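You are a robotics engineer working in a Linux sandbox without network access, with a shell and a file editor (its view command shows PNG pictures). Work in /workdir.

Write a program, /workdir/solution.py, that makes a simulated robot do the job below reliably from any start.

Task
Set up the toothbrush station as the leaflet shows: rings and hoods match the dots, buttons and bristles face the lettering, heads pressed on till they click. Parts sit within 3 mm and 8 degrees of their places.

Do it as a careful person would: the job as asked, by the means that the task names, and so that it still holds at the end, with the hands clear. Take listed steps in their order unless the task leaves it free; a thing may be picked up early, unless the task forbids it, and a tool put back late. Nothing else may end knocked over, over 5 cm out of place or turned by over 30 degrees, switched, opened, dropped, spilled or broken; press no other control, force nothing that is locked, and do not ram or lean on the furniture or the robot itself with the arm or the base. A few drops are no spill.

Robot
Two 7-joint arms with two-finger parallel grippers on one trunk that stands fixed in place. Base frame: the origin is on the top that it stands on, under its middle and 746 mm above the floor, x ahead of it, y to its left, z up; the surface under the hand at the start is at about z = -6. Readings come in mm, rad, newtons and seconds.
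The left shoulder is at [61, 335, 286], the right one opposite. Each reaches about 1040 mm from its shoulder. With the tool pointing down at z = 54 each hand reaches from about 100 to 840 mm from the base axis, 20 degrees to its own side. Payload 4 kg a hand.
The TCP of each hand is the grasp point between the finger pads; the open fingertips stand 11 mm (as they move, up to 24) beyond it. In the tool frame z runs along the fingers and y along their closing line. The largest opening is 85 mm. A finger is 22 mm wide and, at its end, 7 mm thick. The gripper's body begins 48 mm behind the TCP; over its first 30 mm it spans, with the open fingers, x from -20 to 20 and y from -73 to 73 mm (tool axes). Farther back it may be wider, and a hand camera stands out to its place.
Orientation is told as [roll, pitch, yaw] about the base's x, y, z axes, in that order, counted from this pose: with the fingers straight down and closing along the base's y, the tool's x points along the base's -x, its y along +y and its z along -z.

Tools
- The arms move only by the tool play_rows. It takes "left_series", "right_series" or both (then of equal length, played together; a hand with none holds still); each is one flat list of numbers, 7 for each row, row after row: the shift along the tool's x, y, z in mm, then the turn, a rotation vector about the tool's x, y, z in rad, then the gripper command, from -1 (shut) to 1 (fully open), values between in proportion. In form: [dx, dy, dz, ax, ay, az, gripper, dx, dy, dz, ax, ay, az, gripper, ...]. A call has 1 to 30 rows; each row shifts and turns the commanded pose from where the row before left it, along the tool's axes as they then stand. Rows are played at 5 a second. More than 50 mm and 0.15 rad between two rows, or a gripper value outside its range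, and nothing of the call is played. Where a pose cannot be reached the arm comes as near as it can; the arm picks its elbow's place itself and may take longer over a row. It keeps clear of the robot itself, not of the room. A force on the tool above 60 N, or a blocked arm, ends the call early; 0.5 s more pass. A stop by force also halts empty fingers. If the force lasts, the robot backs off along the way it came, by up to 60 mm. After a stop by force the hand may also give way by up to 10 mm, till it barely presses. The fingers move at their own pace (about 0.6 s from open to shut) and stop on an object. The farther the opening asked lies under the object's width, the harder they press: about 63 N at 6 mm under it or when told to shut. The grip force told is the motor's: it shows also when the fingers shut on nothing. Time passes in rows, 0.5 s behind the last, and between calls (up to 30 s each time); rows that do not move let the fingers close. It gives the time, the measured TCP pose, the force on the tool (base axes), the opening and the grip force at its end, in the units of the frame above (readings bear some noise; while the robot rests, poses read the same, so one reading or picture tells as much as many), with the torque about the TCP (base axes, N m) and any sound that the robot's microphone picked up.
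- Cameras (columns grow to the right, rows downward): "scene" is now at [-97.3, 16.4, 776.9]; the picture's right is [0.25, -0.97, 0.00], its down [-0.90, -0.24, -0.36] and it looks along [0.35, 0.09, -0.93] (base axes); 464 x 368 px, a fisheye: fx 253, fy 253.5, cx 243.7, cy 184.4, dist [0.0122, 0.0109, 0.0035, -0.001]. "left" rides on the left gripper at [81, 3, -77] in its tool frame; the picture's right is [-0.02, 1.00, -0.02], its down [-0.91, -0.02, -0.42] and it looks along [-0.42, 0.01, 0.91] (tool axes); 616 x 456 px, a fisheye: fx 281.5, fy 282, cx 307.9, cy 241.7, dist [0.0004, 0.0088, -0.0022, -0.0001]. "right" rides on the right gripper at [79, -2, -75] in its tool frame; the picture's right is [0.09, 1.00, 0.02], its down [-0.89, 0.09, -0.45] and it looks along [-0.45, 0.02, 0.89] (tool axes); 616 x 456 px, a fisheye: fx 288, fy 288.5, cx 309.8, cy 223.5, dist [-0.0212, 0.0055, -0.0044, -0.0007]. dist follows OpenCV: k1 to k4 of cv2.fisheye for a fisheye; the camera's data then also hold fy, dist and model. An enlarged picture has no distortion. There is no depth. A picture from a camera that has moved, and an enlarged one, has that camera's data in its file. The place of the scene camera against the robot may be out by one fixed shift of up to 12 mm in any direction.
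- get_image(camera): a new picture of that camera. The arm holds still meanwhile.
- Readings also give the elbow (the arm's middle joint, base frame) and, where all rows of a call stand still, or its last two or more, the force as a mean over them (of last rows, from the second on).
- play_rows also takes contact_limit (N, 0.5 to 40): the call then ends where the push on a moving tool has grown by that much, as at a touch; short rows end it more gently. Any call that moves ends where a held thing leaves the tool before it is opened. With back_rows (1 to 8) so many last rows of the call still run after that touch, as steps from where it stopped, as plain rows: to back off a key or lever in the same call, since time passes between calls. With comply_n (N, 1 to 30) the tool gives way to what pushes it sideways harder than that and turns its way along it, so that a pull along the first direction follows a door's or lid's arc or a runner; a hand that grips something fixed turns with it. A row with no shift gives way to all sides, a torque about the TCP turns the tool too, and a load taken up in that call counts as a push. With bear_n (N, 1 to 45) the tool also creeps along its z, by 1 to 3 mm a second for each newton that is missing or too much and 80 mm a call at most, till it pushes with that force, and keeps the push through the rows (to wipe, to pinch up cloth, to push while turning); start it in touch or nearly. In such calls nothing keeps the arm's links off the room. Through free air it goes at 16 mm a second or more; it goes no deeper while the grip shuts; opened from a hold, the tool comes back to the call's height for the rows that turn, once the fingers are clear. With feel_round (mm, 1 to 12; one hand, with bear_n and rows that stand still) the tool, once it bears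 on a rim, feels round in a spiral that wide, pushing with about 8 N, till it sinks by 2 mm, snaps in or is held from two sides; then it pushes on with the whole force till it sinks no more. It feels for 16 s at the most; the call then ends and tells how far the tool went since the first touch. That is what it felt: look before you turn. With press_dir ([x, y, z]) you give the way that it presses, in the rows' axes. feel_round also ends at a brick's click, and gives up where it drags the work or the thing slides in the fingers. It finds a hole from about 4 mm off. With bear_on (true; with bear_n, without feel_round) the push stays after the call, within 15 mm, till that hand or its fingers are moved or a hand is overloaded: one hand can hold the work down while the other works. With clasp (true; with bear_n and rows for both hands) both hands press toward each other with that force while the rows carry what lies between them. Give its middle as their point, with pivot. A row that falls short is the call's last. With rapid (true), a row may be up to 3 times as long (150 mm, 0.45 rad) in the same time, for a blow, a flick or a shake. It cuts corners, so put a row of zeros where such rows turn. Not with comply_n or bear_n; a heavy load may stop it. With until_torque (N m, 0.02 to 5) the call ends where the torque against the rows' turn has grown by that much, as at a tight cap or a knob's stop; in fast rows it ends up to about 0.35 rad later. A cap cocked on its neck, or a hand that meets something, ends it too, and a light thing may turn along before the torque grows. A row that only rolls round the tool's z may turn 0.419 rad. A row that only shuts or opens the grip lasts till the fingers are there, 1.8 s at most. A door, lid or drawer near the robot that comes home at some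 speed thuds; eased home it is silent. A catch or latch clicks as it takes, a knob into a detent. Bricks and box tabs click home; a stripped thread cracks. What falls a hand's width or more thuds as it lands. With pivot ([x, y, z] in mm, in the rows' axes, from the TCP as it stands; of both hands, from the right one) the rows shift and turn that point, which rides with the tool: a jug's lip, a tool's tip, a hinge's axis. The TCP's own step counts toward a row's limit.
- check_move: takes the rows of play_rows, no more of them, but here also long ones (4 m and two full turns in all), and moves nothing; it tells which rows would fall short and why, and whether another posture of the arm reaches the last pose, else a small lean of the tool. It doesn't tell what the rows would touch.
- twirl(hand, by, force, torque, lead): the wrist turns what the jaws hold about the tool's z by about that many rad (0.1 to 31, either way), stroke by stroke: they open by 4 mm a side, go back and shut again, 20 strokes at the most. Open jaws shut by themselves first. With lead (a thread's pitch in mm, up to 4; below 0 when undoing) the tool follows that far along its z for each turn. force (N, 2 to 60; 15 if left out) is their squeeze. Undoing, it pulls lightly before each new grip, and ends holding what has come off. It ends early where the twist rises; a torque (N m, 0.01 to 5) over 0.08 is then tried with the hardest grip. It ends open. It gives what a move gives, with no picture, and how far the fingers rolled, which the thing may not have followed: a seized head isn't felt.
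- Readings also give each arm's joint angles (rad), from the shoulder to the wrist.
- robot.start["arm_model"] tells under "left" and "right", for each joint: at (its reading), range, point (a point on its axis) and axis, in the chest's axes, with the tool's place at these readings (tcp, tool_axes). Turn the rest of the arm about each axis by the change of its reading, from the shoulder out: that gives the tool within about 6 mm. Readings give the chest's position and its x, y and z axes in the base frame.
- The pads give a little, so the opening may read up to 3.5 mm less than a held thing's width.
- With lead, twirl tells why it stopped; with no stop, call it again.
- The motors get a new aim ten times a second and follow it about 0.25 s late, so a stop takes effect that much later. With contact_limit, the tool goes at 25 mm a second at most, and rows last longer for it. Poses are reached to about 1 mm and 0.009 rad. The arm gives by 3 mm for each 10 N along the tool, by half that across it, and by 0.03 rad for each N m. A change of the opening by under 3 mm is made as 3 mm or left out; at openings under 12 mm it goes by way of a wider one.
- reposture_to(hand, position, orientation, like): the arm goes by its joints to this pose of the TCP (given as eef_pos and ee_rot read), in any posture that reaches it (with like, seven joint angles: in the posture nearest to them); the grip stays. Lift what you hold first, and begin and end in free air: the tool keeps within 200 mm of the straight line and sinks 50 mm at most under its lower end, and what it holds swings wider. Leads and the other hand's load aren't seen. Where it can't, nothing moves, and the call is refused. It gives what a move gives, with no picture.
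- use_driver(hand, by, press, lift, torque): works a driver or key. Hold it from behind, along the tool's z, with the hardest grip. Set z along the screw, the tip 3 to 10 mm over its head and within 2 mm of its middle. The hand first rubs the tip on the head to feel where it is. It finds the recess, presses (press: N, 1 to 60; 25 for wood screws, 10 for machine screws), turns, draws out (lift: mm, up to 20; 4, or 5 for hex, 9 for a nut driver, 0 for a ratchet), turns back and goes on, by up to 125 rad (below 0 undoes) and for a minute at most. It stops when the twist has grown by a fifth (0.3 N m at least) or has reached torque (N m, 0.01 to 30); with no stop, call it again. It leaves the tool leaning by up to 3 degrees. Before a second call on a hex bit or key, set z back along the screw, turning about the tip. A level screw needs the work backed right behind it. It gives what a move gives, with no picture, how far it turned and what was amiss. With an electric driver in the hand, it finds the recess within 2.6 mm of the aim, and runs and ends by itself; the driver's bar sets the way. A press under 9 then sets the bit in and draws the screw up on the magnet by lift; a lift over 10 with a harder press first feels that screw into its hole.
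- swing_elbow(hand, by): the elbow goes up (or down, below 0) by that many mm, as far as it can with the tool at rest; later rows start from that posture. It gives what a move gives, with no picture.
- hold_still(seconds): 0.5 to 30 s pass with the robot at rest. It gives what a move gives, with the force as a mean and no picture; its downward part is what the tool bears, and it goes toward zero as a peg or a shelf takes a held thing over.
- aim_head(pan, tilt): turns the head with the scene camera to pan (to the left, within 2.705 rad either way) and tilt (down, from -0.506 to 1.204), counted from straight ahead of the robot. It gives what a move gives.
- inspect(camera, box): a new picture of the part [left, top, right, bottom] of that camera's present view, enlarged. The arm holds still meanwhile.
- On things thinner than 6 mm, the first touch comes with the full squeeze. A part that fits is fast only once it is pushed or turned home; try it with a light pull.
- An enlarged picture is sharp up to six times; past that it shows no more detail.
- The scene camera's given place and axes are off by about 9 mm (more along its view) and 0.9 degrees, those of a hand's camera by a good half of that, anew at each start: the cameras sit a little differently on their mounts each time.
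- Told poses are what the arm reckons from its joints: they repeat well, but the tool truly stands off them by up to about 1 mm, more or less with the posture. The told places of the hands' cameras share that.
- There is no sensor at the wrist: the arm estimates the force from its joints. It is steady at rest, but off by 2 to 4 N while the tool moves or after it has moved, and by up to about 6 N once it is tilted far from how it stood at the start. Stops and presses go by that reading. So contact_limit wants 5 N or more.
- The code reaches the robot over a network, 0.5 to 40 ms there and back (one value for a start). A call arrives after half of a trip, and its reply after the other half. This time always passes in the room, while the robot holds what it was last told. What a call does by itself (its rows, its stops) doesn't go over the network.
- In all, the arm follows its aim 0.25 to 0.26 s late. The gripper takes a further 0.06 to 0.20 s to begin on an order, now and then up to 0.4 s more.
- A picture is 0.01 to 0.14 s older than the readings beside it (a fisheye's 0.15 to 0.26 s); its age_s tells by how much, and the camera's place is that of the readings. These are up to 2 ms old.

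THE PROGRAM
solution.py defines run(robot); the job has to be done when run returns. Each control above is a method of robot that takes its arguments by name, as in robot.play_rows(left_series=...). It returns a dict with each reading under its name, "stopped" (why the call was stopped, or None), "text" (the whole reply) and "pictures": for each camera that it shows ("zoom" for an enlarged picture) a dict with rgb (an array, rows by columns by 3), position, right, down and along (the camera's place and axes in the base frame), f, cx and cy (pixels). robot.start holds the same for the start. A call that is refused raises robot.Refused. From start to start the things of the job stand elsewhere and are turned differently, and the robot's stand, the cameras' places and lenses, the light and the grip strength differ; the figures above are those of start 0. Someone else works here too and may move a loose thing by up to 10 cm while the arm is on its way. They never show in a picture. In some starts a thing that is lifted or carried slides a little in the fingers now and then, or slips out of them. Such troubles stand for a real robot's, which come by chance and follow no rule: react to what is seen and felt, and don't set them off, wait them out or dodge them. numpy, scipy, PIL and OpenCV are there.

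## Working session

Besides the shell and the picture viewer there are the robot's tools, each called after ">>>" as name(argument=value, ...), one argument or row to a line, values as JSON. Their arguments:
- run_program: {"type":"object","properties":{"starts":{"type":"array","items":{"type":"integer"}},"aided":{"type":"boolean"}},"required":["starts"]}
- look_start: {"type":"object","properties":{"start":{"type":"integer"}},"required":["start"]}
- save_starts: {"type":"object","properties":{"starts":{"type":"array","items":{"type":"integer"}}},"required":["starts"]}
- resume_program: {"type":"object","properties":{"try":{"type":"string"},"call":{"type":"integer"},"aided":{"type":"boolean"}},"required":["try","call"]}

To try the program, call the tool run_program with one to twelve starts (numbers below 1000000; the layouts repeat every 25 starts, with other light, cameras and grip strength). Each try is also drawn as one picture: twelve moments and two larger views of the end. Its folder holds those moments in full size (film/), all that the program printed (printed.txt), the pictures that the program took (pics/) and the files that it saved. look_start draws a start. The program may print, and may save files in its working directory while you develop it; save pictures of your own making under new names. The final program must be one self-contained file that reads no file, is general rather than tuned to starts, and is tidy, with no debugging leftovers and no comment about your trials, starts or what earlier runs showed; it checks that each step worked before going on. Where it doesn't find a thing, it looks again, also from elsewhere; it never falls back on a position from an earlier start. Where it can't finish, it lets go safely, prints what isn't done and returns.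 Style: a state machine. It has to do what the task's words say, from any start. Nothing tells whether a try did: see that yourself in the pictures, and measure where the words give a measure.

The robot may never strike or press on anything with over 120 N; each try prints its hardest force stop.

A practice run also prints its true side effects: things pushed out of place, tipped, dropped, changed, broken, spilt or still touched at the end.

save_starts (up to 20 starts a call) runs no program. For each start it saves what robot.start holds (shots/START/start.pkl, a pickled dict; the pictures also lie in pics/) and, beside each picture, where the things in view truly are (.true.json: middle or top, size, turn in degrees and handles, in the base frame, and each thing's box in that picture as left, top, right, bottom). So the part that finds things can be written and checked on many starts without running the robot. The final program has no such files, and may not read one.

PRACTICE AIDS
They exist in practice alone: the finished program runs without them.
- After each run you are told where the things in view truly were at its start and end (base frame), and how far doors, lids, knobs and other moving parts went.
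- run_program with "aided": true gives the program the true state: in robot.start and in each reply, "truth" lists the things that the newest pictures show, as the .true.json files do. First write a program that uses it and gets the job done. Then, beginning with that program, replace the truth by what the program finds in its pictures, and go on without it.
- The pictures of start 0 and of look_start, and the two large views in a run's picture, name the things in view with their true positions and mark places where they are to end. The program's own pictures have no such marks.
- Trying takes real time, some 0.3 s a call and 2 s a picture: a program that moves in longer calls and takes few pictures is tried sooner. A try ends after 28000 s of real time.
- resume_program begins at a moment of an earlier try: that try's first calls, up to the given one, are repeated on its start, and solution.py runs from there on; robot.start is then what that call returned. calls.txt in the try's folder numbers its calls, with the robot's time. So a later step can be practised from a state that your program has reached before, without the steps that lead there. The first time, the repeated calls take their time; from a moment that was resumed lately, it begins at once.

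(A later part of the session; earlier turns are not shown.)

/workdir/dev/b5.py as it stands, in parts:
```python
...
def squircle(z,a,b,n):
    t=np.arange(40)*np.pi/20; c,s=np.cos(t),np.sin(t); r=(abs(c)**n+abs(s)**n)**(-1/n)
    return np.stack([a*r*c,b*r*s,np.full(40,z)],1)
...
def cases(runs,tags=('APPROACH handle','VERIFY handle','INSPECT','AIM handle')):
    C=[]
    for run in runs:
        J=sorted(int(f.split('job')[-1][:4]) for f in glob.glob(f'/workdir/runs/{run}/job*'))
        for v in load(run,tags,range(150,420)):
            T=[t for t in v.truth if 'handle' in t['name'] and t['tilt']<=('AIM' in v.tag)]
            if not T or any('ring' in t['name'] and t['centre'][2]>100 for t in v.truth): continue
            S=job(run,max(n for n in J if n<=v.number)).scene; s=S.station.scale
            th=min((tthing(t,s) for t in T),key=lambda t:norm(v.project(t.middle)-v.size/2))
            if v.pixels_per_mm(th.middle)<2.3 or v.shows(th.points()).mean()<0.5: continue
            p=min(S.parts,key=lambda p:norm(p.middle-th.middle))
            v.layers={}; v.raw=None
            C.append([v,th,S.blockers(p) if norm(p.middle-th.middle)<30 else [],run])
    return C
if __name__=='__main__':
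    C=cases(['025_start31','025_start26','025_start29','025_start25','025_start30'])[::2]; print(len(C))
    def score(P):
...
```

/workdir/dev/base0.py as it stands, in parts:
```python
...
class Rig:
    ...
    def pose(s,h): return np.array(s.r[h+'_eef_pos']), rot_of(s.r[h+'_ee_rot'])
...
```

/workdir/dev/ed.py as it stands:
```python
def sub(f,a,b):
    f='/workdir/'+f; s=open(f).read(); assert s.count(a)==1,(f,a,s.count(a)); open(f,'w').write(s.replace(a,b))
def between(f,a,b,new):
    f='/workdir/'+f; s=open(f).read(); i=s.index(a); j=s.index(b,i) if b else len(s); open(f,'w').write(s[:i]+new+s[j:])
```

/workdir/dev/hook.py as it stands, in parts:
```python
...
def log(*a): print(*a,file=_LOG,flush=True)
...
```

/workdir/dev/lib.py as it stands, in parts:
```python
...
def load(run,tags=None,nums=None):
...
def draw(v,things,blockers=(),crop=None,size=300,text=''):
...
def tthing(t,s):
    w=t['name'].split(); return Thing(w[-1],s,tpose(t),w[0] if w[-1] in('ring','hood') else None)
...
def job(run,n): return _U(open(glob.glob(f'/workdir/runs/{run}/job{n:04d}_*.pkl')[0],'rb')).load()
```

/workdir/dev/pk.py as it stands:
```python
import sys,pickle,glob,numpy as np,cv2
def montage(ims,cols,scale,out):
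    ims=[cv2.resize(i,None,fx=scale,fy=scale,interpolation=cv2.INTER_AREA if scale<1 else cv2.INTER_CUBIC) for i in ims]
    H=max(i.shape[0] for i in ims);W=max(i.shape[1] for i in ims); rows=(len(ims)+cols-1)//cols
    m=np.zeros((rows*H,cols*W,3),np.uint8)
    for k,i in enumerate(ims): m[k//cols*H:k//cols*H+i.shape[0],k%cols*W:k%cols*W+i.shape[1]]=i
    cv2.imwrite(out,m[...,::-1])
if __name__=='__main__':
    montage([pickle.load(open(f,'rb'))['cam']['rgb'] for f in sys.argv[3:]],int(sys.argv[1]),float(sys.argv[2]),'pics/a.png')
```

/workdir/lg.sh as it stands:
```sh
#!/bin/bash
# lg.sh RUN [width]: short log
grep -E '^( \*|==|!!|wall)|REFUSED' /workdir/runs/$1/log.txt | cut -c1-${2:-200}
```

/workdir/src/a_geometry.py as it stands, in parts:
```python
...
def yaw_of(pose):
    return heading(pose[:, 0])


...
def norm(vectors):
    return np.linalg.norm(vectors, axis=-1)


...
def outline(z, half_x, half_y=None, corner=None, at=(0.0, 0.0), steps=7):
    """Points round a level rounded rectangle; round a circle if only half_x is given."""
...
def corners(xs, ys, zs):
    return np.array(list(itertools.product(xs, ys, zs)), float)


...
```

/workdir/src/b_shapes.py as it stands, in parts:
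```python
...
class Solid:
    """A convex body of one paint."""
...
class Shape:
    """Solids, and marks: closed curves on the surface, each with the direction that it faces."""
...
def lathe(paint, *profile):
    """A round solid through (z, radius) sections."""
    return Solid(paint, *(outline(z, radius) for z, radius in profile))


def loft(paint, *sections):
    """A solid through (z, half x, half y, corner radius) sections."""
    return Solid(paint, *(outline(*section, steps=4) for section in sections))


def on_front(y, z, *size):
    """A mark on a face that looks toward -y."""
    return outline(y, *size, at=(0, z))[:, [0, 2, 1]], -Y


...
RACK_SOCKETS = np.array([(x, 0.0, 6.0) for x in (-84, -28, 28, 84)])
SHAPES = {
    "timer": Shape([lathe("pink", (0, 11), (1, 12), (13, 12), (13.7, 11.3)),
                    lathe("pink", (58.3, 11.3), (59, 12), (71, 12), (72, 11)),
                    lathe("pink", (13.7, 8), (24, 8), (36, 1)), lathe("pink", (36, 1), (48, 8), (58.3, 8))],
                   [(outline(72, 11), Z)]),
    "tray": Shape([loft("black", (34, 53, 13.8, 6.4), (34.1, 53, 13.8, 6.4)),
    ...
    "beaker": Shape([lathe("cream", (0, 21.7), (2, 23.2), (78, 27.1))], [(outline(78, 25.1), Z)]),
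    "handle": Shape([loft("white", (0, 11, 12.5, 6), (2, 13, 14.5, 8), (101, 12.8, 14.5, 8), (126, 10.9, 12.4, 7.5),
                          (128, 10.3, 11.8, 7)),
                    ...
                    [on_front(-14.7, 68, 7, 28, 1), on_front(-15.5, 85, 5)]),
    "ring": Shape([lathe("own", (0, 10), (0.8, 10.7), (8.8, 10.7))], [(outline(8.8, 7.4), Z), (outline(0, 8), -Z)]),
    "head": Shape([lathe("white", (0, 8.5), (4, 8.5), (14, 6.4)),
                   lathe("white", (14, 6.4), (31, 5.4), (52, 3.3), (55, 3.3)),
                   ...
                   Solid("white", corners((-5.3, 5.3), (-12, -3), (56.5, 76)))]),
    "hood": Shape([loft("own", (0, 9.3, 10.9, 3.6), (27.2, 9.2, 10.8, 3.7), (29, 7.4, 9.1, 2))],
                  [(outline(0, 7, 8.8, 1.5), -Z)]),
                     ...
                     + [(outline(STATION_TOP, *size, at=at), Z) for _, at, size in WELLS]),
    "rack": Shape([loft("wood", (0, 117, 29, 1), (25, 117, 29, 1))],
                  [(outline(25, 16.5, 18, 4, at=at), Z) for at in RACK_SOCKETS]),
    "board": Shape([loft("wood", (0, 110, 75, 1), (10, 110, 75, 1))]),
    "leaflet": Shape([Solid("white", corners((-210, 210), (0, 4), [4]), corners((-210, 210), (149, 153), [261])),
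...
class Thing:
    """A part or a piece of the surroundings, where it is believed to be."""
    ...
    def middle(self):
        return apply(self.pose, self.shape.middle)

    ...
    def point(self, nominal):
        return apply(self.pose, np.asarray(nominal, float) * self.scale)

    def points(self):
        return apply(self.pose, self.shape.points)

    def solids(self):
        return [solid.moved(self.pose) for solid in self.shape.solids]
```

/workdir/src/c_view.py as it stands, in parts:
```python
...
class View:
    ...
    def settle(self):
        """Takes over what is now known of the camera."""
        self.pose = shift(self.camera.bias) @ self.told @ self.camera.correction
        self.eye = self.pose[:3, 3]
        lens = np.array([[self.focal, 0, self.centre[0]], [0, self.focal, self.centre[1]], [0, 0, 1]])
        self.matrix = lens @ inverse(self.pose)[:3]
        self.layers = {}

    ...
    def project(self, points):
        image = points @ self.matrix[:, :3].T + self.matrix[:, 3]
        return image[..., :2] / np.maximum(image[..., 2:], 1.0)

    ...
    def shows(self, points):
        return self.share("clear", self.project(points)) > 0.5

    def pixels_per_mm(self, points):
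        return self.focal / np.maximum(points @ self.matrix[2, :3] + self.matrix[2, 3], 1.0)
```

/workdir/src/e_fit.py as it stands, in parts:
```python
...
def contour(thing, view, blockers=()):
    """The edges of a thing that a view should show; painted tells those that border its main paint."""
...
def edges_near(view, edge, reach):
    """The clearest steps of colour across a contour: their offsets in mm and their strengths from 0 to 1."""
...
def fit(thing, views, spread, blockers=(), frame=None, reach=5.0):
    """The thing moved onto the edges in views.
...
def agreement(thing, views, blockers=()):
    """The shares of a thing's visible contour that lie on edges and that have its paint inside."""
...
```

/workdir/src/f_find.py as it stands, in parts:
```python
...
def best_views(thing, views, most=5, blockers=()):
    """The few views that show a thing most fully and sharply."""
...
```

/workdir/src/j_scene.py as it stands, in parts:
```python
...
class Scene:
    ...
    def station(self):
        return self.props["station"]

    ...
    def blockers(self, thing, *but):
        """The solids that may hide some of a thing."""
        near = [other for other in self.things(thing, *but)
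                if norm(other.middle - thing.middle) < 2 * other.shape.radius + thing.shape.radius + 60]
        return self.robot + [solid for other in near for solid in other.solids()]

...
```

View /workdir/pics/a.png

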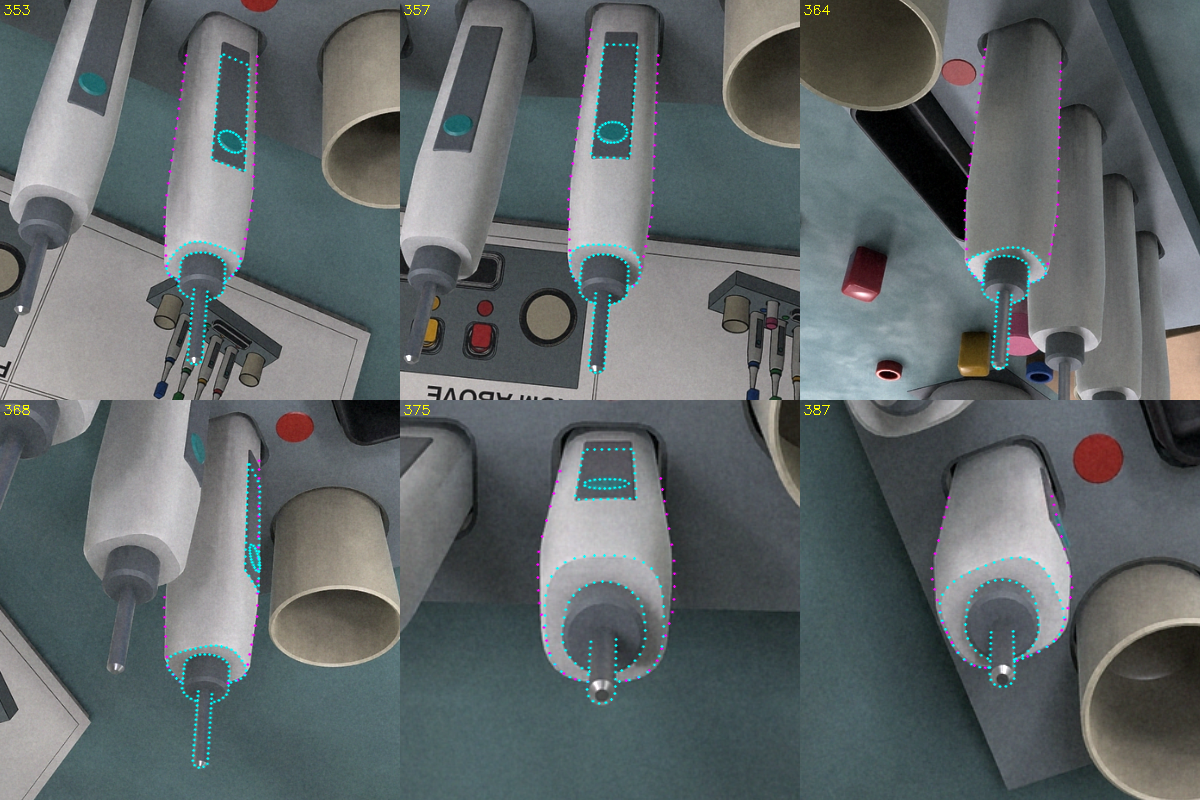

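```bash
cd /workdir/dev && cat > b7.py <<'EOF'
from lib import *
V=load('026_start31',['head']); S=job('025_start31',344).scene; s=S.station.scale
h=sorted([p for p in S.parts if p.kind=='head'],key=lambda p:p.middle[1])[0]
print([t for t in V[0].truth if 'head' in t['name']], h.pose[:3,3], np.degrees(yaw_of(h.pose)))
ims=[]
for v in V:
    g=fit(h,[v],(2,2,0.5,0.004,0.004,0.1)); print(v.number,g.pose[:3,3],np.degrees(yaw_of(g.pose)),agreement(g,[v]))
    ims.append(draw(v,[g],crop=g.points(),size=300,text=str(v.number)))
v=load('026_start31',['rack'])[0]; r=fit(S.props['rack'],[v],(3,3,0.3,0,0,0.05)); print(r.pose[:3,3],S.props['rack'].pose[:3,3])
ims.append(draw(v,[r],crop=r.point(corners((0,117),(-29,29),[25])),size=300))
montage(ims,4,1,'/workdir/pics/a.png')
EOF
python b7.py
```

```text
[{'name': 'brush head', 'centre': [265.0, -328.0, 47.0], 'size': [16.0, 20.0, 74.0], 'yaw': -80.0, 'tilt': 0, 'foot_top_z': [10.0, 84.0]}] [ 269.73 -441.62    9.29] -99.64913261397317
397 [ 269.99 -441.76    9.06] -99.20734331092233 (np.float64(0.9384203008108867), np.float32(0.85948676))
401 [ 271.31 -441.75    8.94] -102.09236746984956 (np.float64(0.8727304327984408), np.float32(0.90189904))
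405 [ 271.12 -441.27    9.19] -97.35549682163392 (np.float64(0.8526689116729087), np.float32(0.8886395))
409 [ 270.88 -441.18    9.04] -103.43216397528538 (np.float64(0.854634359474083), np.float32(0.84624964))
412 [ 270.76 -441.64    9.11] -99.55630049792646 (np.float64(0.8917685630485105), np.float32(0.81541264))
415 [ 270.77 -442.04    9.09] -97.58446093148122 (np.float64(0.8901857856507082), np.float32(0.75163394))
419 [ 270.88 -442.04    9.07] -99.3860864557653 (np.float64(0.8682806864556942), np.float32(0.74823534))
[194.43 250.81  -1.15] [191.94 252.21  -1.06]
```

View /workdir/pics/a.png

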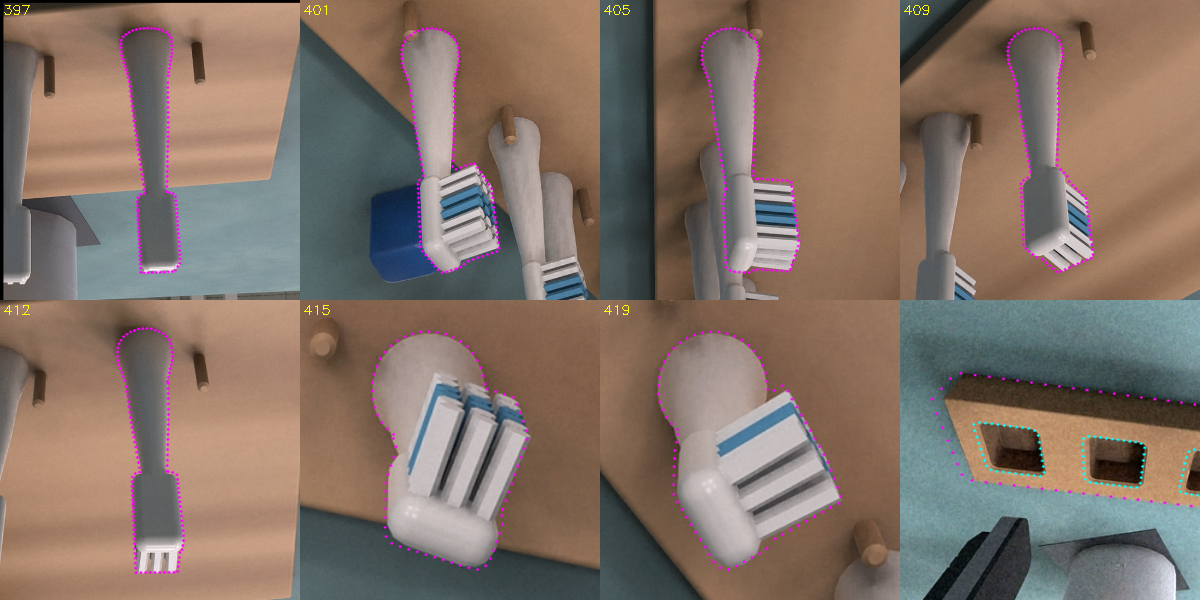

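```bash
cd /workdir/dev && cat > b8.py <<'EOF'
from lib import *
def climb(f,x,steps):
    b=f(x)
    for k,d in enumerate(steps):
        for sg in(1,-1):
            ok=False
            while True:
                y=x.copy(); y[k]+=sg*d; q=f(y)
                if q>b+5e-5: x,b,ok=y,q,True
                else: break
            if ok: break
    f(x); return x,b
def bundle(kind,make,P,steps,V,h,BB,spread,sigs=(0.7,0.5,0.4,0.3,0.3,0.25),reach=1.5):
    s=h.scale
    def sc(v,h):
        e=contour(h,v,BB)
        if len(e.points)<6: return 0
        o,st=edges_near(v,e,reach); return (np.minimum(1.5*st,1)*np.exp(-0.5*(o/SIG)**2)).max(1).mean()
    def score(P):
        SHAPES[kind]=make(type('P',(),P)); g=Thing(kind,s,h.pose); return np.mean([sc(v,g) for v in V])
    C0=[v.centre.copy() for v in V]; O=[np.zeros(2) for v in V]
    for rnd,SIG in enumerate(sigs):
        SHAPES[kind]=make(type('P',(),P)); h=fit(Thing(kind,s,h.pose),V,spread,BB,reach=3)
        for k,v in enumerate(V):
            def f(x):
                v.centre=C0[k]+x; v.settle(); return sc(v,h)-0.0003*(x@x)
            if rnd<1: O[k]=max((np.array(o,float) for o in itertools.product(range(-8,9,2),repeat=2)),key=f)
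            O[k],_=climb(f,climb(f,O[k],[0.5,0.5])[0],[0.15,0.15])
        keys=list(P); d=[steps.get(k,steps[''])*(1 if rnd<3 else 0.5) for k in keys]
        x,b=climb(lambda x:score(dict(zip(keys,x))),np.array([P[k] for k in keys],float),d); P=dict(zip(keys,x))
    print(round(b,3),{k:round(float(v),2) for k,v in P.items()},round(np.degrees(yaw_of(h.pose)),1),flush=True)
    return Thing(kind,s,h.pose)
if __name__=='__main__':
    V=load('026_start31',['head']); S=job('025_start31',344).scene
    h=sorted([p for p in S.parts if p.kind=='head'],key=lambda p:p.middle[1])[0]
    def make(g):
        return Shape([lathe("white", (0, g.r0), (g.z1, g.r0), (14, g.r1)),
                   lathe("white", (14, g.r1), (31, g.r2), (52, g.r3), (g.zp+1, g.r3)),
                   loft("white", (g.zp, g.a-g.e, g.b-g.e, max(g.c-g.e,.1)), (g.zp+g.e, g.a, g.b, g.c), (g.zt-g.e, g.a, g.b, g.c), (g.zt, g.a-g.e, g.b-g.e, max(g.c-g.e,.1))),
                   Solid("white", corners((-g.w, g.w), (g.y, -g.b+.5), (g.b0, g.b1)))])
    P=dict(r0=8.5,z1=4,r1=6.4,r2=5.4,r3=3.3,zp=55,zt=77.3,a=5.8,b=3.3,c=1.8,e=1.1,w=5,y=-12,b0=56.5,b1=76)
    h=bundle('head',make,P,{'':0.16,'z1':0.6},V,h,[],(1,1,0.2,0.004,0.004,0.05))
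    for v in V: print(np.degrees(yaw_of(fit(h,[v],(2,2,0.5,0.004,0.004,0.1)).pose)).round(1),end=' ')
    def mk(g): return Shape([loft("wood", (0, g.l, g.w, 1), (g.h, g.l, g.w, 1))],[(outline(g.h, g.a, g.b, g.c, at=at*g.p), Z) for at in RACK_SOCKETS])
    for run in ('025_start31','025_start26','025_start25','025_start29','025_start30','025_start27'):
        J=sorted(int(f.split('job')[-1][:4]) for f in glob.glob(f'/workdir/runs/{run}/job*')); j=job(run,J[0]); S=j.scene; r=S.props['rack']
        V=load(run,['SURVEY'],range(J[0]))
        for v in V: v.camera=j.arms[v.camera.name=='right'].camera; v.settle()
        V=best_views(r,V,6,S.robot); print(run,round(r.scale,3),round(S.props['board'].scale,3))
        bundle('rack',mk,dict(l=114,w=28,h=25,a=16.5,b=18,c=4,p=1),{'':0.5,'p':0.004},V,r,S.blockers(r),(2,2,0,0,0,0.02),(2,1.5,1,0.7,0.7),5)
EOF
time python b8.py
```

```text
0.885 {'r0': 8.34, 'z1': 4.0, 'r1': 6.48, 'r2': 5.4, 'r3': 2.82, 'zp': 55.08, 'zt': 77.3, 'a': 5.72, 'b': 3.14, 'c': 2.28, 'e': 0.94, 'w': 4.84, 'y': -12.4, 'b0': 57.06, 'b1': 75.68} -100.7
-101.3 -100.2 -99.5 -100.9 -101.0 -100.0 -100.1 025_start31 0.95 1.06
0.745 {'l': 112.0, 'w': 30.0, 'h': 22.75, 'a': 15.0, 'b': 17.5, 'c': 4.25, 'p': 1.0} 68.5
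025_start26 1.006 1.034
0.761 {'l': 111.5, 'w': 29.5, 'h': 25.0, 'a': 16.25, 'b': 17.5, 'c': 7.5, 'p': 1.0} 82.3
025_start25 1.03 0.973
0.817 {'l': 111.25, 'w': 29.75, 'h': 25.0, 'a': 16.0, 'b': 17.25, 'c': 6.25, 'p': 1.0} 78.0
025_start29 0.954 0.931
0.705 {'l': 112.0, 'w': 30.0, 'h': 24.0, 'a': 14.0, 'b': 17.0, 'c': 4.0, 'p': 1.0} 99.0
025_start30 0.946 1.037
0.642 {'l': 111.5, 'w': 29.5, 'h': 24.75, 'a': 16.0, 'b': 17.0, 'c': 1.75, 'p': 1.0} 97.6
025_start27 0.969 0.989
0.73 {'l': 111.75, 'w': 29.5, 'h': 24.25, 'a': 15.5, 'b': 17.0, 'c': 5.75, 'p': 1.0} 78.2
real	0m32.167s
user	0m31.909s
sys	0m0.442s
```

```bash
cd /workdir/dev && python - <<'EOF'
from ed import *
sub('src/b_shapes.py','''def on_front(''','''def squircle(z, half_x, half_y):
    """Points round a level section of a handle."""
    circle = outline(0, 1, steps=9)
    return circle / np.linalg.norm(circle, 3, axis=1)[:, None] * (half_x, half_y, 0) + Z * z


def on_front(''')
between('src/b_shapes.py','    "handle": Shape(','    "ring": Shape','''    "handle": Shape([Solid("white", squircle(0, 11.5, 13), squircle(2, 13.2, 14.6), squircle(104, 13.2, 14.6),
                           squircle(128, 10.4, 11.6)),
                     lathe("collar", (128, 7), (136, 7), (137, 6)),
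                     lathe("steel", (137, 2), (160, 2), (161, 1))],
                    [on_front(-14.6, 64.5, 6, 32.3, 0.2), on_front(-15.4, 86.6, 4.7), (squircle(128, 10.4, 11.6), Z)]),
''')
between('src/b_shapes.py','    "head": Shape(','    "hood": Shape','''    "head": Shape([lathe("white", (0, 8.4), (4, 8.4), (14, 6.5)),
                   lathe("white", (14, 6.5), (31, 5.4), (52, 3), (56, 2.8)),
                   loft("white", (55, 4.8, 2.2, 1.3), (56, 5.7, 3.1, 2.3), (76.3, 5.7, 3.1, 2.3), (77.3, 4.8, 2.2, 1.3)),
                   Solid("white", corners((-4.8, 4.8), (-12.4, -2.6), (57, 75.7)))]),
''')
between('src/b_shapes.py','    "rack": Shape(','    "board": Shape','''    "rack": Shape([loft("wood", (0, 112, 30, 1), (24.5, 112, 30, 1))],
                  [(outline(24.5, 15.7, 17.2, 5, at=at), Z) for at in RACK_SOCKETS]),
''')
EOF
cat > b9.py <<'EOF'
from b8 import *
RUNS=['025_start31','025_start26','025_start29','025_start25','025_start30']
def cases(kind,most=24):
    C=[]
    for run in RUNS:
        J=sorted(int(f.split('job')[-1][:4]) for f in glob.glob(f'/workdir/runs/{run}/job*'))
        nums=[int(l.split('#')[1].split()[0]) for l in open(f'/workdir/runs/{run}/log.txt') if 'look #' in l and (f'APPROACH {kind}' in l or f'VERIFY {kind}' in l or 'INSPECT' in l)]
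        D=[]
        for n in nums[:40]:
            v=load(run,None,[n])[0]
            T=[t for t in v.truth if t['name'].endswith(kind) and t['tilt']==0]
            if not T: continue
            S=job(run,max(n for n in J if n<=v.number)).scene; s=S.station.scale
            th=min((tthing(t,s) for t in T),key=lambda t:norm(v.project(t.middle)-v.size/2))
            if v.pixels_per_mm(th.middle)<(3 if kind in('ring','hood') else 1.6) or v.shows(th.points()).mean()<0.7: continue
            p=min(S.parts,key=lambda p:norm(p.middle-th.middle))
            v.layers={}
            D.append([v,th,[b for b in S.blockers(th,p)] if norm(p.middle-th.middle)<30 else S.station.solids(),run])
        C+=D[::len(D)//5+1]
    return C
def tune(kind,make,P,steps):
    C=cases(kind); print(kind,len(C))
    def score(P):
        SHAPES[kind]=make(type('P',(),P)); tot=[]
        for v,th,B,_ in C:
            e=contour(Thing(kind,th.scale,th.pose,th.colour),v,B)
            if len(e.points)<6: continue
            o,s=edges_near(v,e,1.5); tot.append((np.minimum(1.5*s,1)*np.exp(-0.5*(o/SIG)**2)).max(1).mean())
        return np.mean(tot)
    for rnd,SIG in enumerate((0.6,0.4,0.3,0.3)):
        SHAPES[kind]=make(type('P',(),P))
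        for c in C: c[1]=fit(Thing(kind,c[1].scale,c[1].pose,c[1].colour),[c[0]],(1.5,1.5,0.01,0.001,0.001,0.03),c[2],reach=3)
        keys=list(P); d=[steps.get(k,steps[''])*(1 if rnd<2 else 0.5) for k in keys]; b0=score(P)
        x,b=climb(lambda x:score(dict(zip(keys,x))),np.array([P[k] for k in keys],float),d); P=dict(zip(keys,x))
        if rnd in(0,3): print(round(b0,3),round(b,3),{k:round(float(v),2) for k,v in P.items()},flush=True)
    return [draw(v,[Thing(kind,th.scale,th.pose,th.colour)],B,crop=th.points(),size=200) for v,th,B,_ in C[::len(C)//6][:6]]
ims=[]
ims+=tune('ring',lambda g:Shape([lathe("own", (0, g.r0), (0.8, g.r), (g.h, g.r))], [(outline(g.h, g.i), Z)]),dict(r0=10,r=10.7,h=8.8,i=7.4),{'':0.16})
ims+=tune('hood',lambda g:Shape([loft("own", (0, g.a, g.b, g.c), (g.h-g.e, g.a, g.b, g.c), (g.h, g.a-g.e, g.b-g.e, max(g.c-g.e,.3)))]),dict(a=9.3,b=10.9,c=3.6,h=29,e=1.8),{'':0.16,'c':0.3})
ims+=tune('timer',lambda g:Shape([lathe("pink", (0, g.r-1), (1, g.r), (g.h, g.r), (g.h+.7, g.r-.7)),lathe("pink", (g.H-g.h-.7, g.r-.7), (g.H-g.h, g.r), (g.H-1, g.r), (g.H, g.r-1)),lathe("pink", (13.7, g.g), (24, g.g), (36, 1)), lathe("pink", (36, 1), (48, g.g), (58.3, g.g))],[(outline(g.H, g.r-1), Z)]),dict(r=12,h=13,H=72,g=8),{'':0.2})
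ims+=tune('tray',lambda g:Shape([loft("black", (g.h, g.a-g.t, g.b-g.t, g.c-g.t), (g.h+.1, g.a-g.t, g.b-g.t, g.c-g.t)),loft("steel", (0, g.a0, g.b0, 7), (g.h, g.a, g.b, g.c))]),dict(h=34,a=55,b=15.8,c=8.3,t=2,a0=53,b0=14.5),{'':0.2,'c':0.4})
ims+=tune('beaker',lambda g:Shape([lathe("cream", (0, g.r0-1.5), (2, g.r0), (g.h, g.r))], [(outline(g.h, g.i), Z)]),dict(r0=23.2,h=78,r=27.1,i=25.1),{'':0.2})
montage(ims,6,1,'/workdir/pics/a.png')
EOF
time python b9.py
```

```text
ring 21
0.965 0.968 {'r0': 9.68, 'r': 10.54, 'h': 8.8, 'i': 7.4}
0.905 0.905 {'r0': 9.52, 'r': 10.62, 'h': 8.72, 'i': 7.4}
hood 14
0.935 0.949 {'a': 9.14, 'b': 10.9, 'c': 3.6, 'h': 29.0, 'e': 1.8}
0.861 0.861 {'a': 9.14, 'b': 10.9, 'c': 3.6, 'h': 29.0, 'e': 1.8}
timer 22
0.782 0.799 {'r': 12.2, 'h': 12.8, 'H': 72.0, 'g': 8.0}
0.651 0.651 {'r': 12.1, 'h': 12.7, 'H': 72.3, 'g': 7.9}
tray 19
0.77 0.801 {'h': 33.6, 'a': 54.6, 'b': 15.6, 'c': 7.9, 't': 2.0, 'a0': 53.0, 'b0': 14.7}
0.708 0.722 {'h': 33.5, 'a': 54.7, 'b': 15.8, 'c': 8.7, 't': 2.4, 'a0': 52.9, 'b0': 14.7}
beaker 23
0.894 0.927 {'r0': 23.2, 'h': 77.8, 'r': 27.1, 'i': 24.9}
0.825 0.825 {'r0': 23.1, 'h': 77.8, 'r': 27.1, 'i': 24.9}
real	0m24.627s
user	0m24.042s
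sys	0m0.849s
```

View /workdir/pics/a.png

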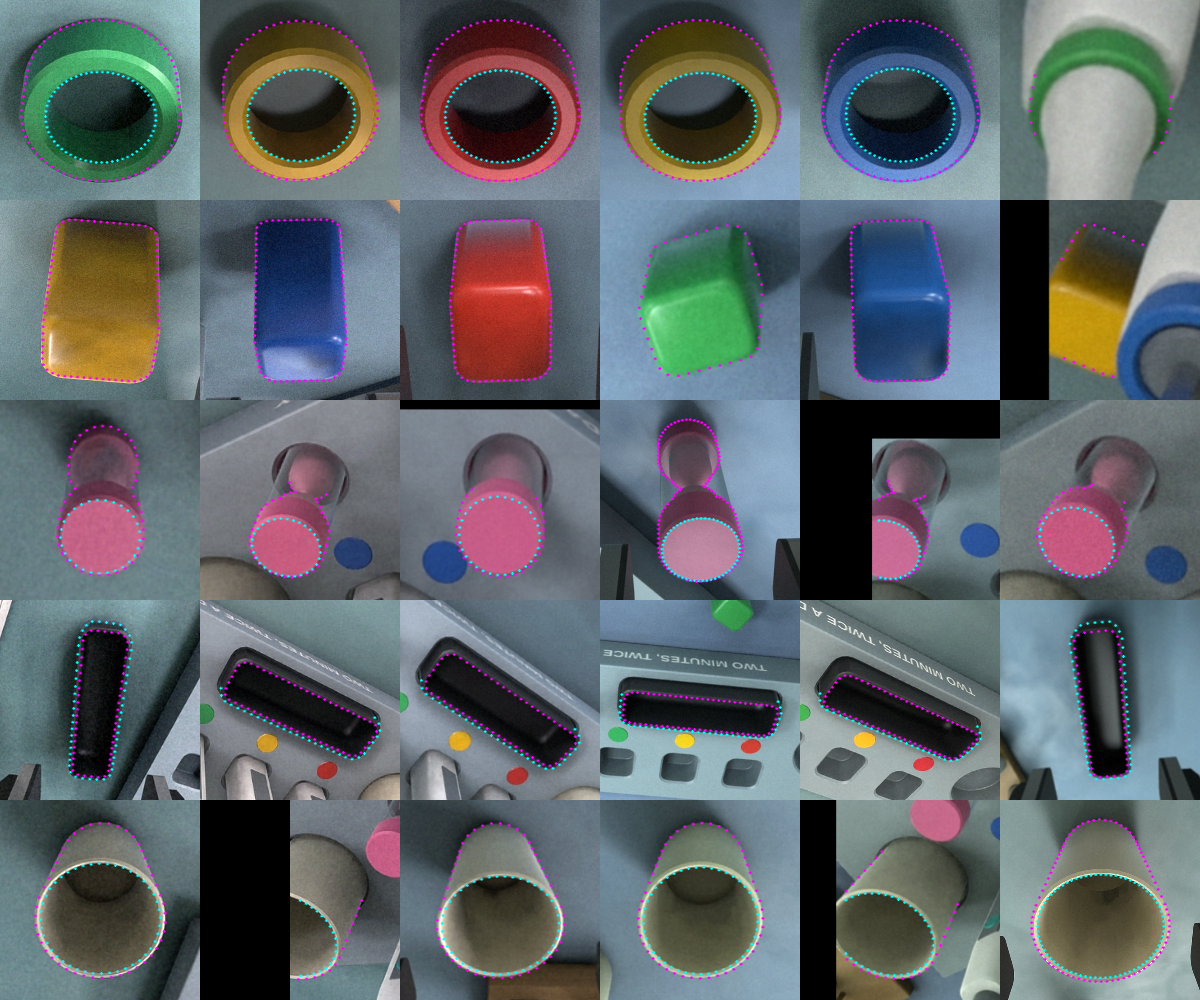

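```bash
cd /workdir && grep -n -E 'force|60 N' runs/025_start26/log.txt | grep -v contact_limit | cut -c1-330 | head; echo; ./lg.sh 025_start30 170 | sed -n '1,200p' | awk 'NR>22' | head -90
```

```text
1523:   #648 1022.3 play 5  r [383.8, -302.5, 211.5] [0.007, 0.007, -1.072] F [0.3, 1.5, 1.8] Tz -0.04 o 12.0 74.9 q [0.1, 0.2, -0.0, 2.0, -0.0, 1.0, 2.0] stopped in row 5 (right hand): the force on the tool passed its limit at 60 N (the readings are from after the stop); the commanded pose is now the measured one ['heard: snap'
1525:!! EXC carry #648 Halted ['heard: snap', 'stops so far: 1, the hardest at 60 N', 'stopped in row 5 (right hand): the force on the tool passed its limit at 60 N (the readings are from after the stop); the commanded pose is now the measured one']
1527:   #649 1023.1 play 1  r [383.8, -302.6, 211.5] [0.007, 0.007, -1.072] F [0.4, 1.6, 0.9] Tz -0.02 o 12.0 74.8 q [0.1, 0.2, -0.0, 2.0, -0.0, 1.0, 2.0]  ['stops so far: 1, the hardest at 60 N']
1529:   #650 1024.2 play 3  r [385.4, -302.7, 211.5] [0.01, 0.005, -1.072] F [-5.8, 2.8, 55.1] Tz 0.01 o 12.0 74.6 q [0.1, 0.2, -0.0, 2.0, -0.0, 1.0, 2.0]  ['stops so far: 1, the hardest at 60 N']
1532:   #651 1025.0 play 6  r [386.1, -302.5, 211.4] [0.01, 0.005, -1.072] F [-0.8, 2.5, 2.9] Tz 0.07 o 12.0 75.2 q [0.1, 0.2, -0.0, 2.0, -0.0, 1.0, 2.0] stopped in row 2 (right hand): the force on the tool passed its limit at 85 N (the readings are from after the stop); the commanded pose is now the measured one ['stops so far:
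1534:!! EXC aim #651 Halted ['stops so far: 2, the hardest at 85 N', 'stopped in row 2 (right hand): the force on the tool passed its limit at 85 N (the readings are from after the stop); the commanded pose is now the measured one']

 * track beaker True [-0.07  0.06 -0.56] -0.0° [0.95 0.57]  TRUTH-err [ 0.  -0.  -0.3] 0.0° tilt 0
 * aim beaker foot [-0.52  0.22 -0.01] rot [-0.39 -0.04 -0.  ] [0.9  0.88]  TRUTH-err [-0.6  0.5 -0.5] -0.0° tilt 0 goal [-0.14 -0.18  0.18]
 * insert beaker [ 0.01  0.2  -0.55] RELEASE clicks 0
 * track beaker True [ 0.96  0.21 -0.45] 0.0° [0.84 0.91]  TRUTH-err [ 0.7  0.4 -0.7] -0.0° tilt 0
 * inspect beaker OK [-0.13  0.25 -0.09] -0.0° lean 0.3° [0.89 0.85]  TRUTH-err [-0.6  0.5 -0.6] 0.0° tilt 0
 * inspect beaker OK [0.2  0.32 0.74] -0.0° lean 0.4° [0.87 0.85]  TRUTH-err [0.2 0.6 0.3] -0.0° tilt 0
== #188 handle  left cost 2.7 tilt 0.00 0.00 w 27.4 41 grasp [  0.     0.   112.14] (261.6 445.5 -0.0 | 114.4° lean 0.0°) cpu 0.8
 * track handle True [-0.57 -0.64  0.03] 0.0° [0.87 0.9 ]  TRUTH-err [ 0.  -0.1  0.2] 1.4° tilt 0
 * track handle True [0.23 0.43 0.05] 0.0° [0.91 0.91]  TRUTH-err [0.1 0.2 0.2] 1.4° tilt 0
 * aim handle foot [ 0.01 -1.11  0.22] rot [0.31 0.18 0.  ] [0.85 0.69]  TRUTH-err [ 0.8  0.8 -0.1] 0.6° tilt 0 goal [0.25 0.29 0.06]
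 * insert handle [-0.2  -0.04 -0.18] RELEASE clicks 0
 * track handle True [-0.83 -0.21 -0.03] 0.0° [0.87 0.92]  TRUTH-err [-0.  -0.4 -0.2] 0.5° tilt 0
== #215 handle  left cost 4.2 tilt 0.00 0.00 w 26.7 41 grasp [  0.     0.   125.44] (275.7 340.4 0.3 | 82.0° lean 0.0°) cpu 0.5
 * track handle True [ 0.25  0.74 -0.01] 0.0° [0.89 0.87]  TRUTH-err [-0.   1.1  0.5] -0.0° tilt 0
 * track handle True [ 0.5  -0.26  0.02] 0.0° [0.89 0.9 ]  TRUTH-err [0.2 0.8 0.5] -0.0° tilt 0
 * aim handle foot [-0.88 -0.61  2.91] rot [ 0.12  0.43 -0.  ] [0.88 0.73]  TRUTH-err [ 0.2  0.2 -1. ] 1.6° tilt 0 goal [ 0.14 -0.36  0.02]
 * insert handle [ 0.    0.27 -0.34] RELEASE clicks 0
 * track handle True [-0.05  0.26 -0.02] 0.0° [0.86 0.91]  TRUTH-err [-0.2  0.7 -0.2] 1.5° tilt 0
== #242 handle  left cost 3.2 tilt 0.00 0.00 w 27.4 41 grasp [  0.     0.   112.14] (282.9 287.6 0.2 | -171.4° lean 0.0°) cpu 0.2
 * track handle True [-1.18 -0.12  0.  ] 0.0° [0.92 0.86]  TRUTH-err [0.7 0.5 0.4] -1.4° tilt 0
 * track handle True [-0.1  -0.03 -0.05] 0.0° [0.92 0.9 ]  TRUTH-err [0.6 0.5 0.3] -1.4° tilt 0
 * aim handle foot [0.55 0.19 0.21] rot [-0.22  0.7  -0.  ] [0.88 0.75]  TRUTH-err [-0.1  0.3 -0.6] -0.7° tilt 0 goal [-0.16  0.12 -0.06]
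 * insert handle [-0.21  0.48  0.38] RELEASE clicks 0
 * track handle True [-0.08  0.33 -0.01] -0.0° [0.9  0.92]  TRUTH-err [-0.5  0.5 -0.3] -0.5° tilt 0
== #265 handle  left cost 4.0 tilt 0.25 0.25 w 27.4 41 grasp [ -3.16   0.   111.74] (268.7 392.9 0.1 | 129.0° lean 0.0°) cpu 0.1
 * track handle True [ 0.09 -0.46 -0.01] 0.0° [0.89 0.91]  TRUTH-err [0.8 0.5 0.3] 1.0° tilt 0
 * track handle True [ 0.13 -0.11 -0.01] -0.0° [0.91 0.92]  TRUTH-err [0.9 0.4 0.3] 1.0° tilt 0
   REFUSED reposture_to it found no way there; nothing moved
 * aim handle foot [ 0.21  1.06 -0.24] rot [-0.69  0.67  0.  ] [0.85 0.77]  TRUTH-err [ 0.2  0.1 -0.8] 0.9° tilt 1 goal [ 0.22  0.1  -0.1 ]
 * insert handle [ 0.35 -0.44  0.27] RELEASE clicks 0
 * track handle True [ 0.07 -0.08  0.01] 0.0° [0.82 0.93]  TRUTH-err [ 0.1  0.3 -0.3] 1.5° tilt 0
 * inspect handle OK [-0.23 -0.11  1.02] 0.9° lean 0.8° [0.81 0.92]  TRUTH-err [ 0.3 -0.5  0.8] 1.4° tilt 0
 * inspect handle OK [ 0.58 -0.63  1.07] 1.2° lean 0.8° [0.8  0.94]  TRUTH-err [0.3 0.2 0.9] 2.6° tilt 0
 * inspect handle OK [0.65 0.17 1.11] 0.8° lean 0.7° [0.78 0.91]  TRUTH-err [0.4 0.2 0.9] 0.2° tilt 0
 * inspect handle OK [ 1.23 -0.07  0.96] 2.1° lean 0.8° [0.74 0.92]  TRUTH-err [1.1 0.2 0.8] 3.5° tilt 0
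== #301 blue ring  right cost 7.5 tilt 0.00 0.00 w 20.3 34 grasp [ 0.    0.   26.16] (377.8 -226.6 4.5 | 0.0° lean 0.0°) cpu 1.3
 * track blue ring True [ 0.35  0.08 -0.02] 0.0° [0.84 0.75]  TRUTH-err [1.2 0.5 0.7] 0.0° tilt 0
 * track blue ring False [0. 0. 0.] 0.0° [0. 0.]  TRUTH-err [1.2 0.5 0.7] 0.0° tilt 0
!! approach -> SEARCH #308 blue ring ['blue ring']
== #324 blue ring  right cost 7.6 tilt 0.00 0.00 w 20.3 34 grasp [ 0.    0.   26.16] (378.2 -226.3 4.4 | 0.0° lean 0.0°) cpu 1.3
 * track blue ring True [ 1.   -1.07 -0.02] 0.0° [0.78 0.82]  TRUTH-err [ 2.2 -0.3  0.5] 0.0° tilt 0
 * track blue ring False [0. 0. 0.] 0.0° [0. 0.]  TRUTH-err [ 2.2 -0.3  0.5] 0.0° tilt 0
!! approach -> SEARCH #330 blue ring ['blue ring']
== #346 blue ring  right cost 7.5 tilt 0.00 0.00 w 20.3 34 grasp [ 0.    0.   26.16] (378.1 -226.3 4.5 | 0.0° lean 0.0°) cpu 1.3
 * track blue ring True [ 0.63 -0.84 -0.02] 0.0° [0.8  0.77]  TRUTH-err [ 1.8 -0.1  0.7] 0.0° tilt 0
 * track blue ring False [0. 0. 0.] 0.0° [0. 0.]  TRUTH-err [ 1.8 -0.1  0.7] 0.0° tilt 0
!! approach -> SEARCH #352 blue ring ['blue ring']
== #368 blue ring  right cost 7.6 tilt 0.00 0.00 w 20.3 34 grasp [ 0.    0.   26.16] (378.2 -226.3 4.4 | 0.0° lean 0.0°) cpu 1.3
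 * track blue ring True [ 1.06 -0.88 -0.02] 0.0° [0.81 0.81]  TRUTH-err [ 2.2 -0.1  0.5] 0.0° tilt 0
 * track blue ring False [0. 0. 0.] 0.0° [0. 0.]  TRUTH-err [ 2.2 -0.1  0.5] 0.0° tilt 0
!! approach -> SEARCH #374 blue ring ['blue ring']
== #390 blue ring  right cost 7.5 tilt 0.00 0.00 w 20.3 34 grasp [ 0.    0.   26.16] (378.2 -226.3 4.6 | 0.0° lean 0.0°) cpu 1.3
 * track blue ring True [ 0.85 -1.06 -0.02] 0.0° [0.79 0.78]  TRUTH-err [ 2.  -0.4  0.7] 0.0° tilt 0
 * track blue ring False [0. 0. 0.] 0.0° [0. 0.]  TRUTH-err [ 2.  -0.4  0.7] 0.0° tilt 0
!! approach -> SEARCH #396 blue ring ['blue ring']
== #412 blue ring  right cost 7.5 tilt 0.00 0.00 w 20.3 34 grasp [ 0.    0.   26.16] (378.2 -226.3 4.5 | 0.0° lean 0.0°) cpu 1.2
 * track blue ring True [ 1.47 -0.99 -0.02] 0.0° [0.8  0.78]  TRUTH-err [ 2.7 -0.3  0.7] 0.0° tilt 0
 * track blue ring False [0. 0. 0.] 0.0° [0. 0.]  TRUTH-err [ 2.7 -0.3  0.7] 0.0° tilt 0
!! approach -> SEARCH #418 blue ring ['blue ring']
== #434 blue ring  right cost 7.6 tilt 0.00 0.00 w 20.3 34 grasp [ 0.    0.   26.16] (378.1 -226.4 4.4 | 0.0° lean 0.0°) cpu 1.2
 * track blue ring True [ 0.78 -0.66 -0.01] 0.0° [0.8  0.82]  TRUTH-err [ 1.9 -0.1  0.5] 0.0° tilt 0
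 * track blue ring False [0. 0. 0.] 0.0° [0. 0.]  TRUTH-err [ 1.9 -0.1  0.5] 0.0° tilt 0
!! approach -> SEARCH #440 blue ring ['blue ring']
== #456 blue ring  right cost 7.5 tilt 0.00 0.00 w 20.3 34 grasp [ 0.    0.   26.16] (378.2 -226.2 4.5 | 0.0° lean 0.0°) cpu 1.2
 * track blue ring True [ 0.53 -0.98 -0.02] 0.0° [0.8  0.77]  TRUTH-err [ 1.7 -0.1  0.7] 0.0° tilt 0
 * track blue ring False [0. 0. 0.] 0.0° [0. 0.]  TRUTH-err [ 1.7 -0.1  0.7] 0.0° tilt 0
!! approach -> SEARCH #462 blue ring ['blue ring']
== #478 green ring  right cost 8.5 tilt 0.50 0.50 w 20.3 34 grasp [ 6.3  0.  26.8] (191.2 -267.8 -5.5 | 0.0° lean 0.0°) cpu 0.5
 * track green ring True [-0.08  0.64 -0.05] 0.0° [0.81 0.9 ]  TRUTH-err [ 0.1  0.8 -0.4] 0.0° tilt 0
 * track green ring True [ 0.05 -0.04 -0.31] -0.0° [0.95 0.94]  TRUTH-err [ 0.2  0.8 -0.7] 0.0° tilt 0
 * aim green ring foot [-2.13 -0.79  2.71] rot [ 0.26 -0.97  0.1 ] [0.86 0.8 ]  TRUTH-err [ 0.6  1.6 -1.6] 0.0° tilt 0 goal [ 0.24 -1.21  0.87]
 * insert green ring [ 0.23 -0.06  5.84] AIM clicks 0
!! insert -> AIM #493 green ring []
 * aim green ring foot [-0.11  0.56  0.13] rot [-0.38 -1.08  0.32] [0.87 0.84]  TRUTH-err [ 0.7  2.1 -1.5] 0.0° tilt 2 goal [ 0.36 -1.7   0.86]
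 * insert green ring [1.81 0.13 5.62] AIM clicks 0
!! insert -> AIM #497 green ring []
 * aim green ring foot [-0.04 -0.03  0.11] rot [-0.13 -1.1   0.2 ] [0.85 0.87]  TRUTH-err [ 0.2  1.7 -1.8] 0.0° tilt 2 goal [ 0.4  -2.97  0.88]
 * insert green ring [0.01 1.23 5.55] AIM clicks 0
!! insert -> AIM #501 green ring []
 * aim green ring foot [-0.23 -0.29  0.2 ] rot [ 0.05 -1.83  0.  ] [0.89 0.89]  TRUTH-err [ 0.6  1.6 -2.6] 0.0° tilt 2 goal [-0.03 -0.19  0.89]
 * insert green ring [ 0.85  1.32 -3.  ] RELEASE clicks 0
 * track green ring True [ 0.61 -2.73 -0.2 ] -0.0° [0.91 0.93]  TRUTH-err [ 0.3 -2.1  0.6] 0.0° tilt 0
== #508 yellow ring  right cost 7.6 tilt 0.00 0.00 w 20.3 34 grasp [ 0.    0.   26.16] (304.0 -227.6 4.7 | 0.0° lean 0.0°) cpu 1.3
 * track yellow ring True [ 0.29  0.12 -0.01] 0.0° [0.87 0.79]  TRUTH-err [1.3 0.5 0.8] -0.0° tilt 0
 * track yellow ring True [ 0.4  -0.11 -0.25] 0.0° [0.95 0.93]  TRUTH-err [1.6 0.4 0.6] -0.0° tilt 0
 * aim yellow ring foot [ 0.23 -0.3   0.19] rot [ 0.1  -0.66  0.  ] [0.91 0.26]  TRUTH-err [ 0.6  0.9 -0.1] -0.0° tilt 0 goal [0.49 1.13 0.98]
 * insert yellow ring [ 0.24 -0.06 -0.4 ] RELEASE clicks 0
 * track yellow ring True [ 0.25 -0.1  -0.05] -0.0° [0.92 0.22]  TRUTH-err [0.5 1.1 0.9] -0.0° tilt 0
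== #526 red ring  right cost 5.9 tilt 0.00 0.00 w 20.3 34 grasp [ 0.    0.   26.16] (430.8 -171.9 -5.5 | 0.0° lean 0.0°) cpu 0.9
 * track red ring True [-0.36  0.91 -0.01] 0.0° [0.91 0.54]  TRUTH-err [ 0.4  1.  -0.3] 0.0° tilt 0
```

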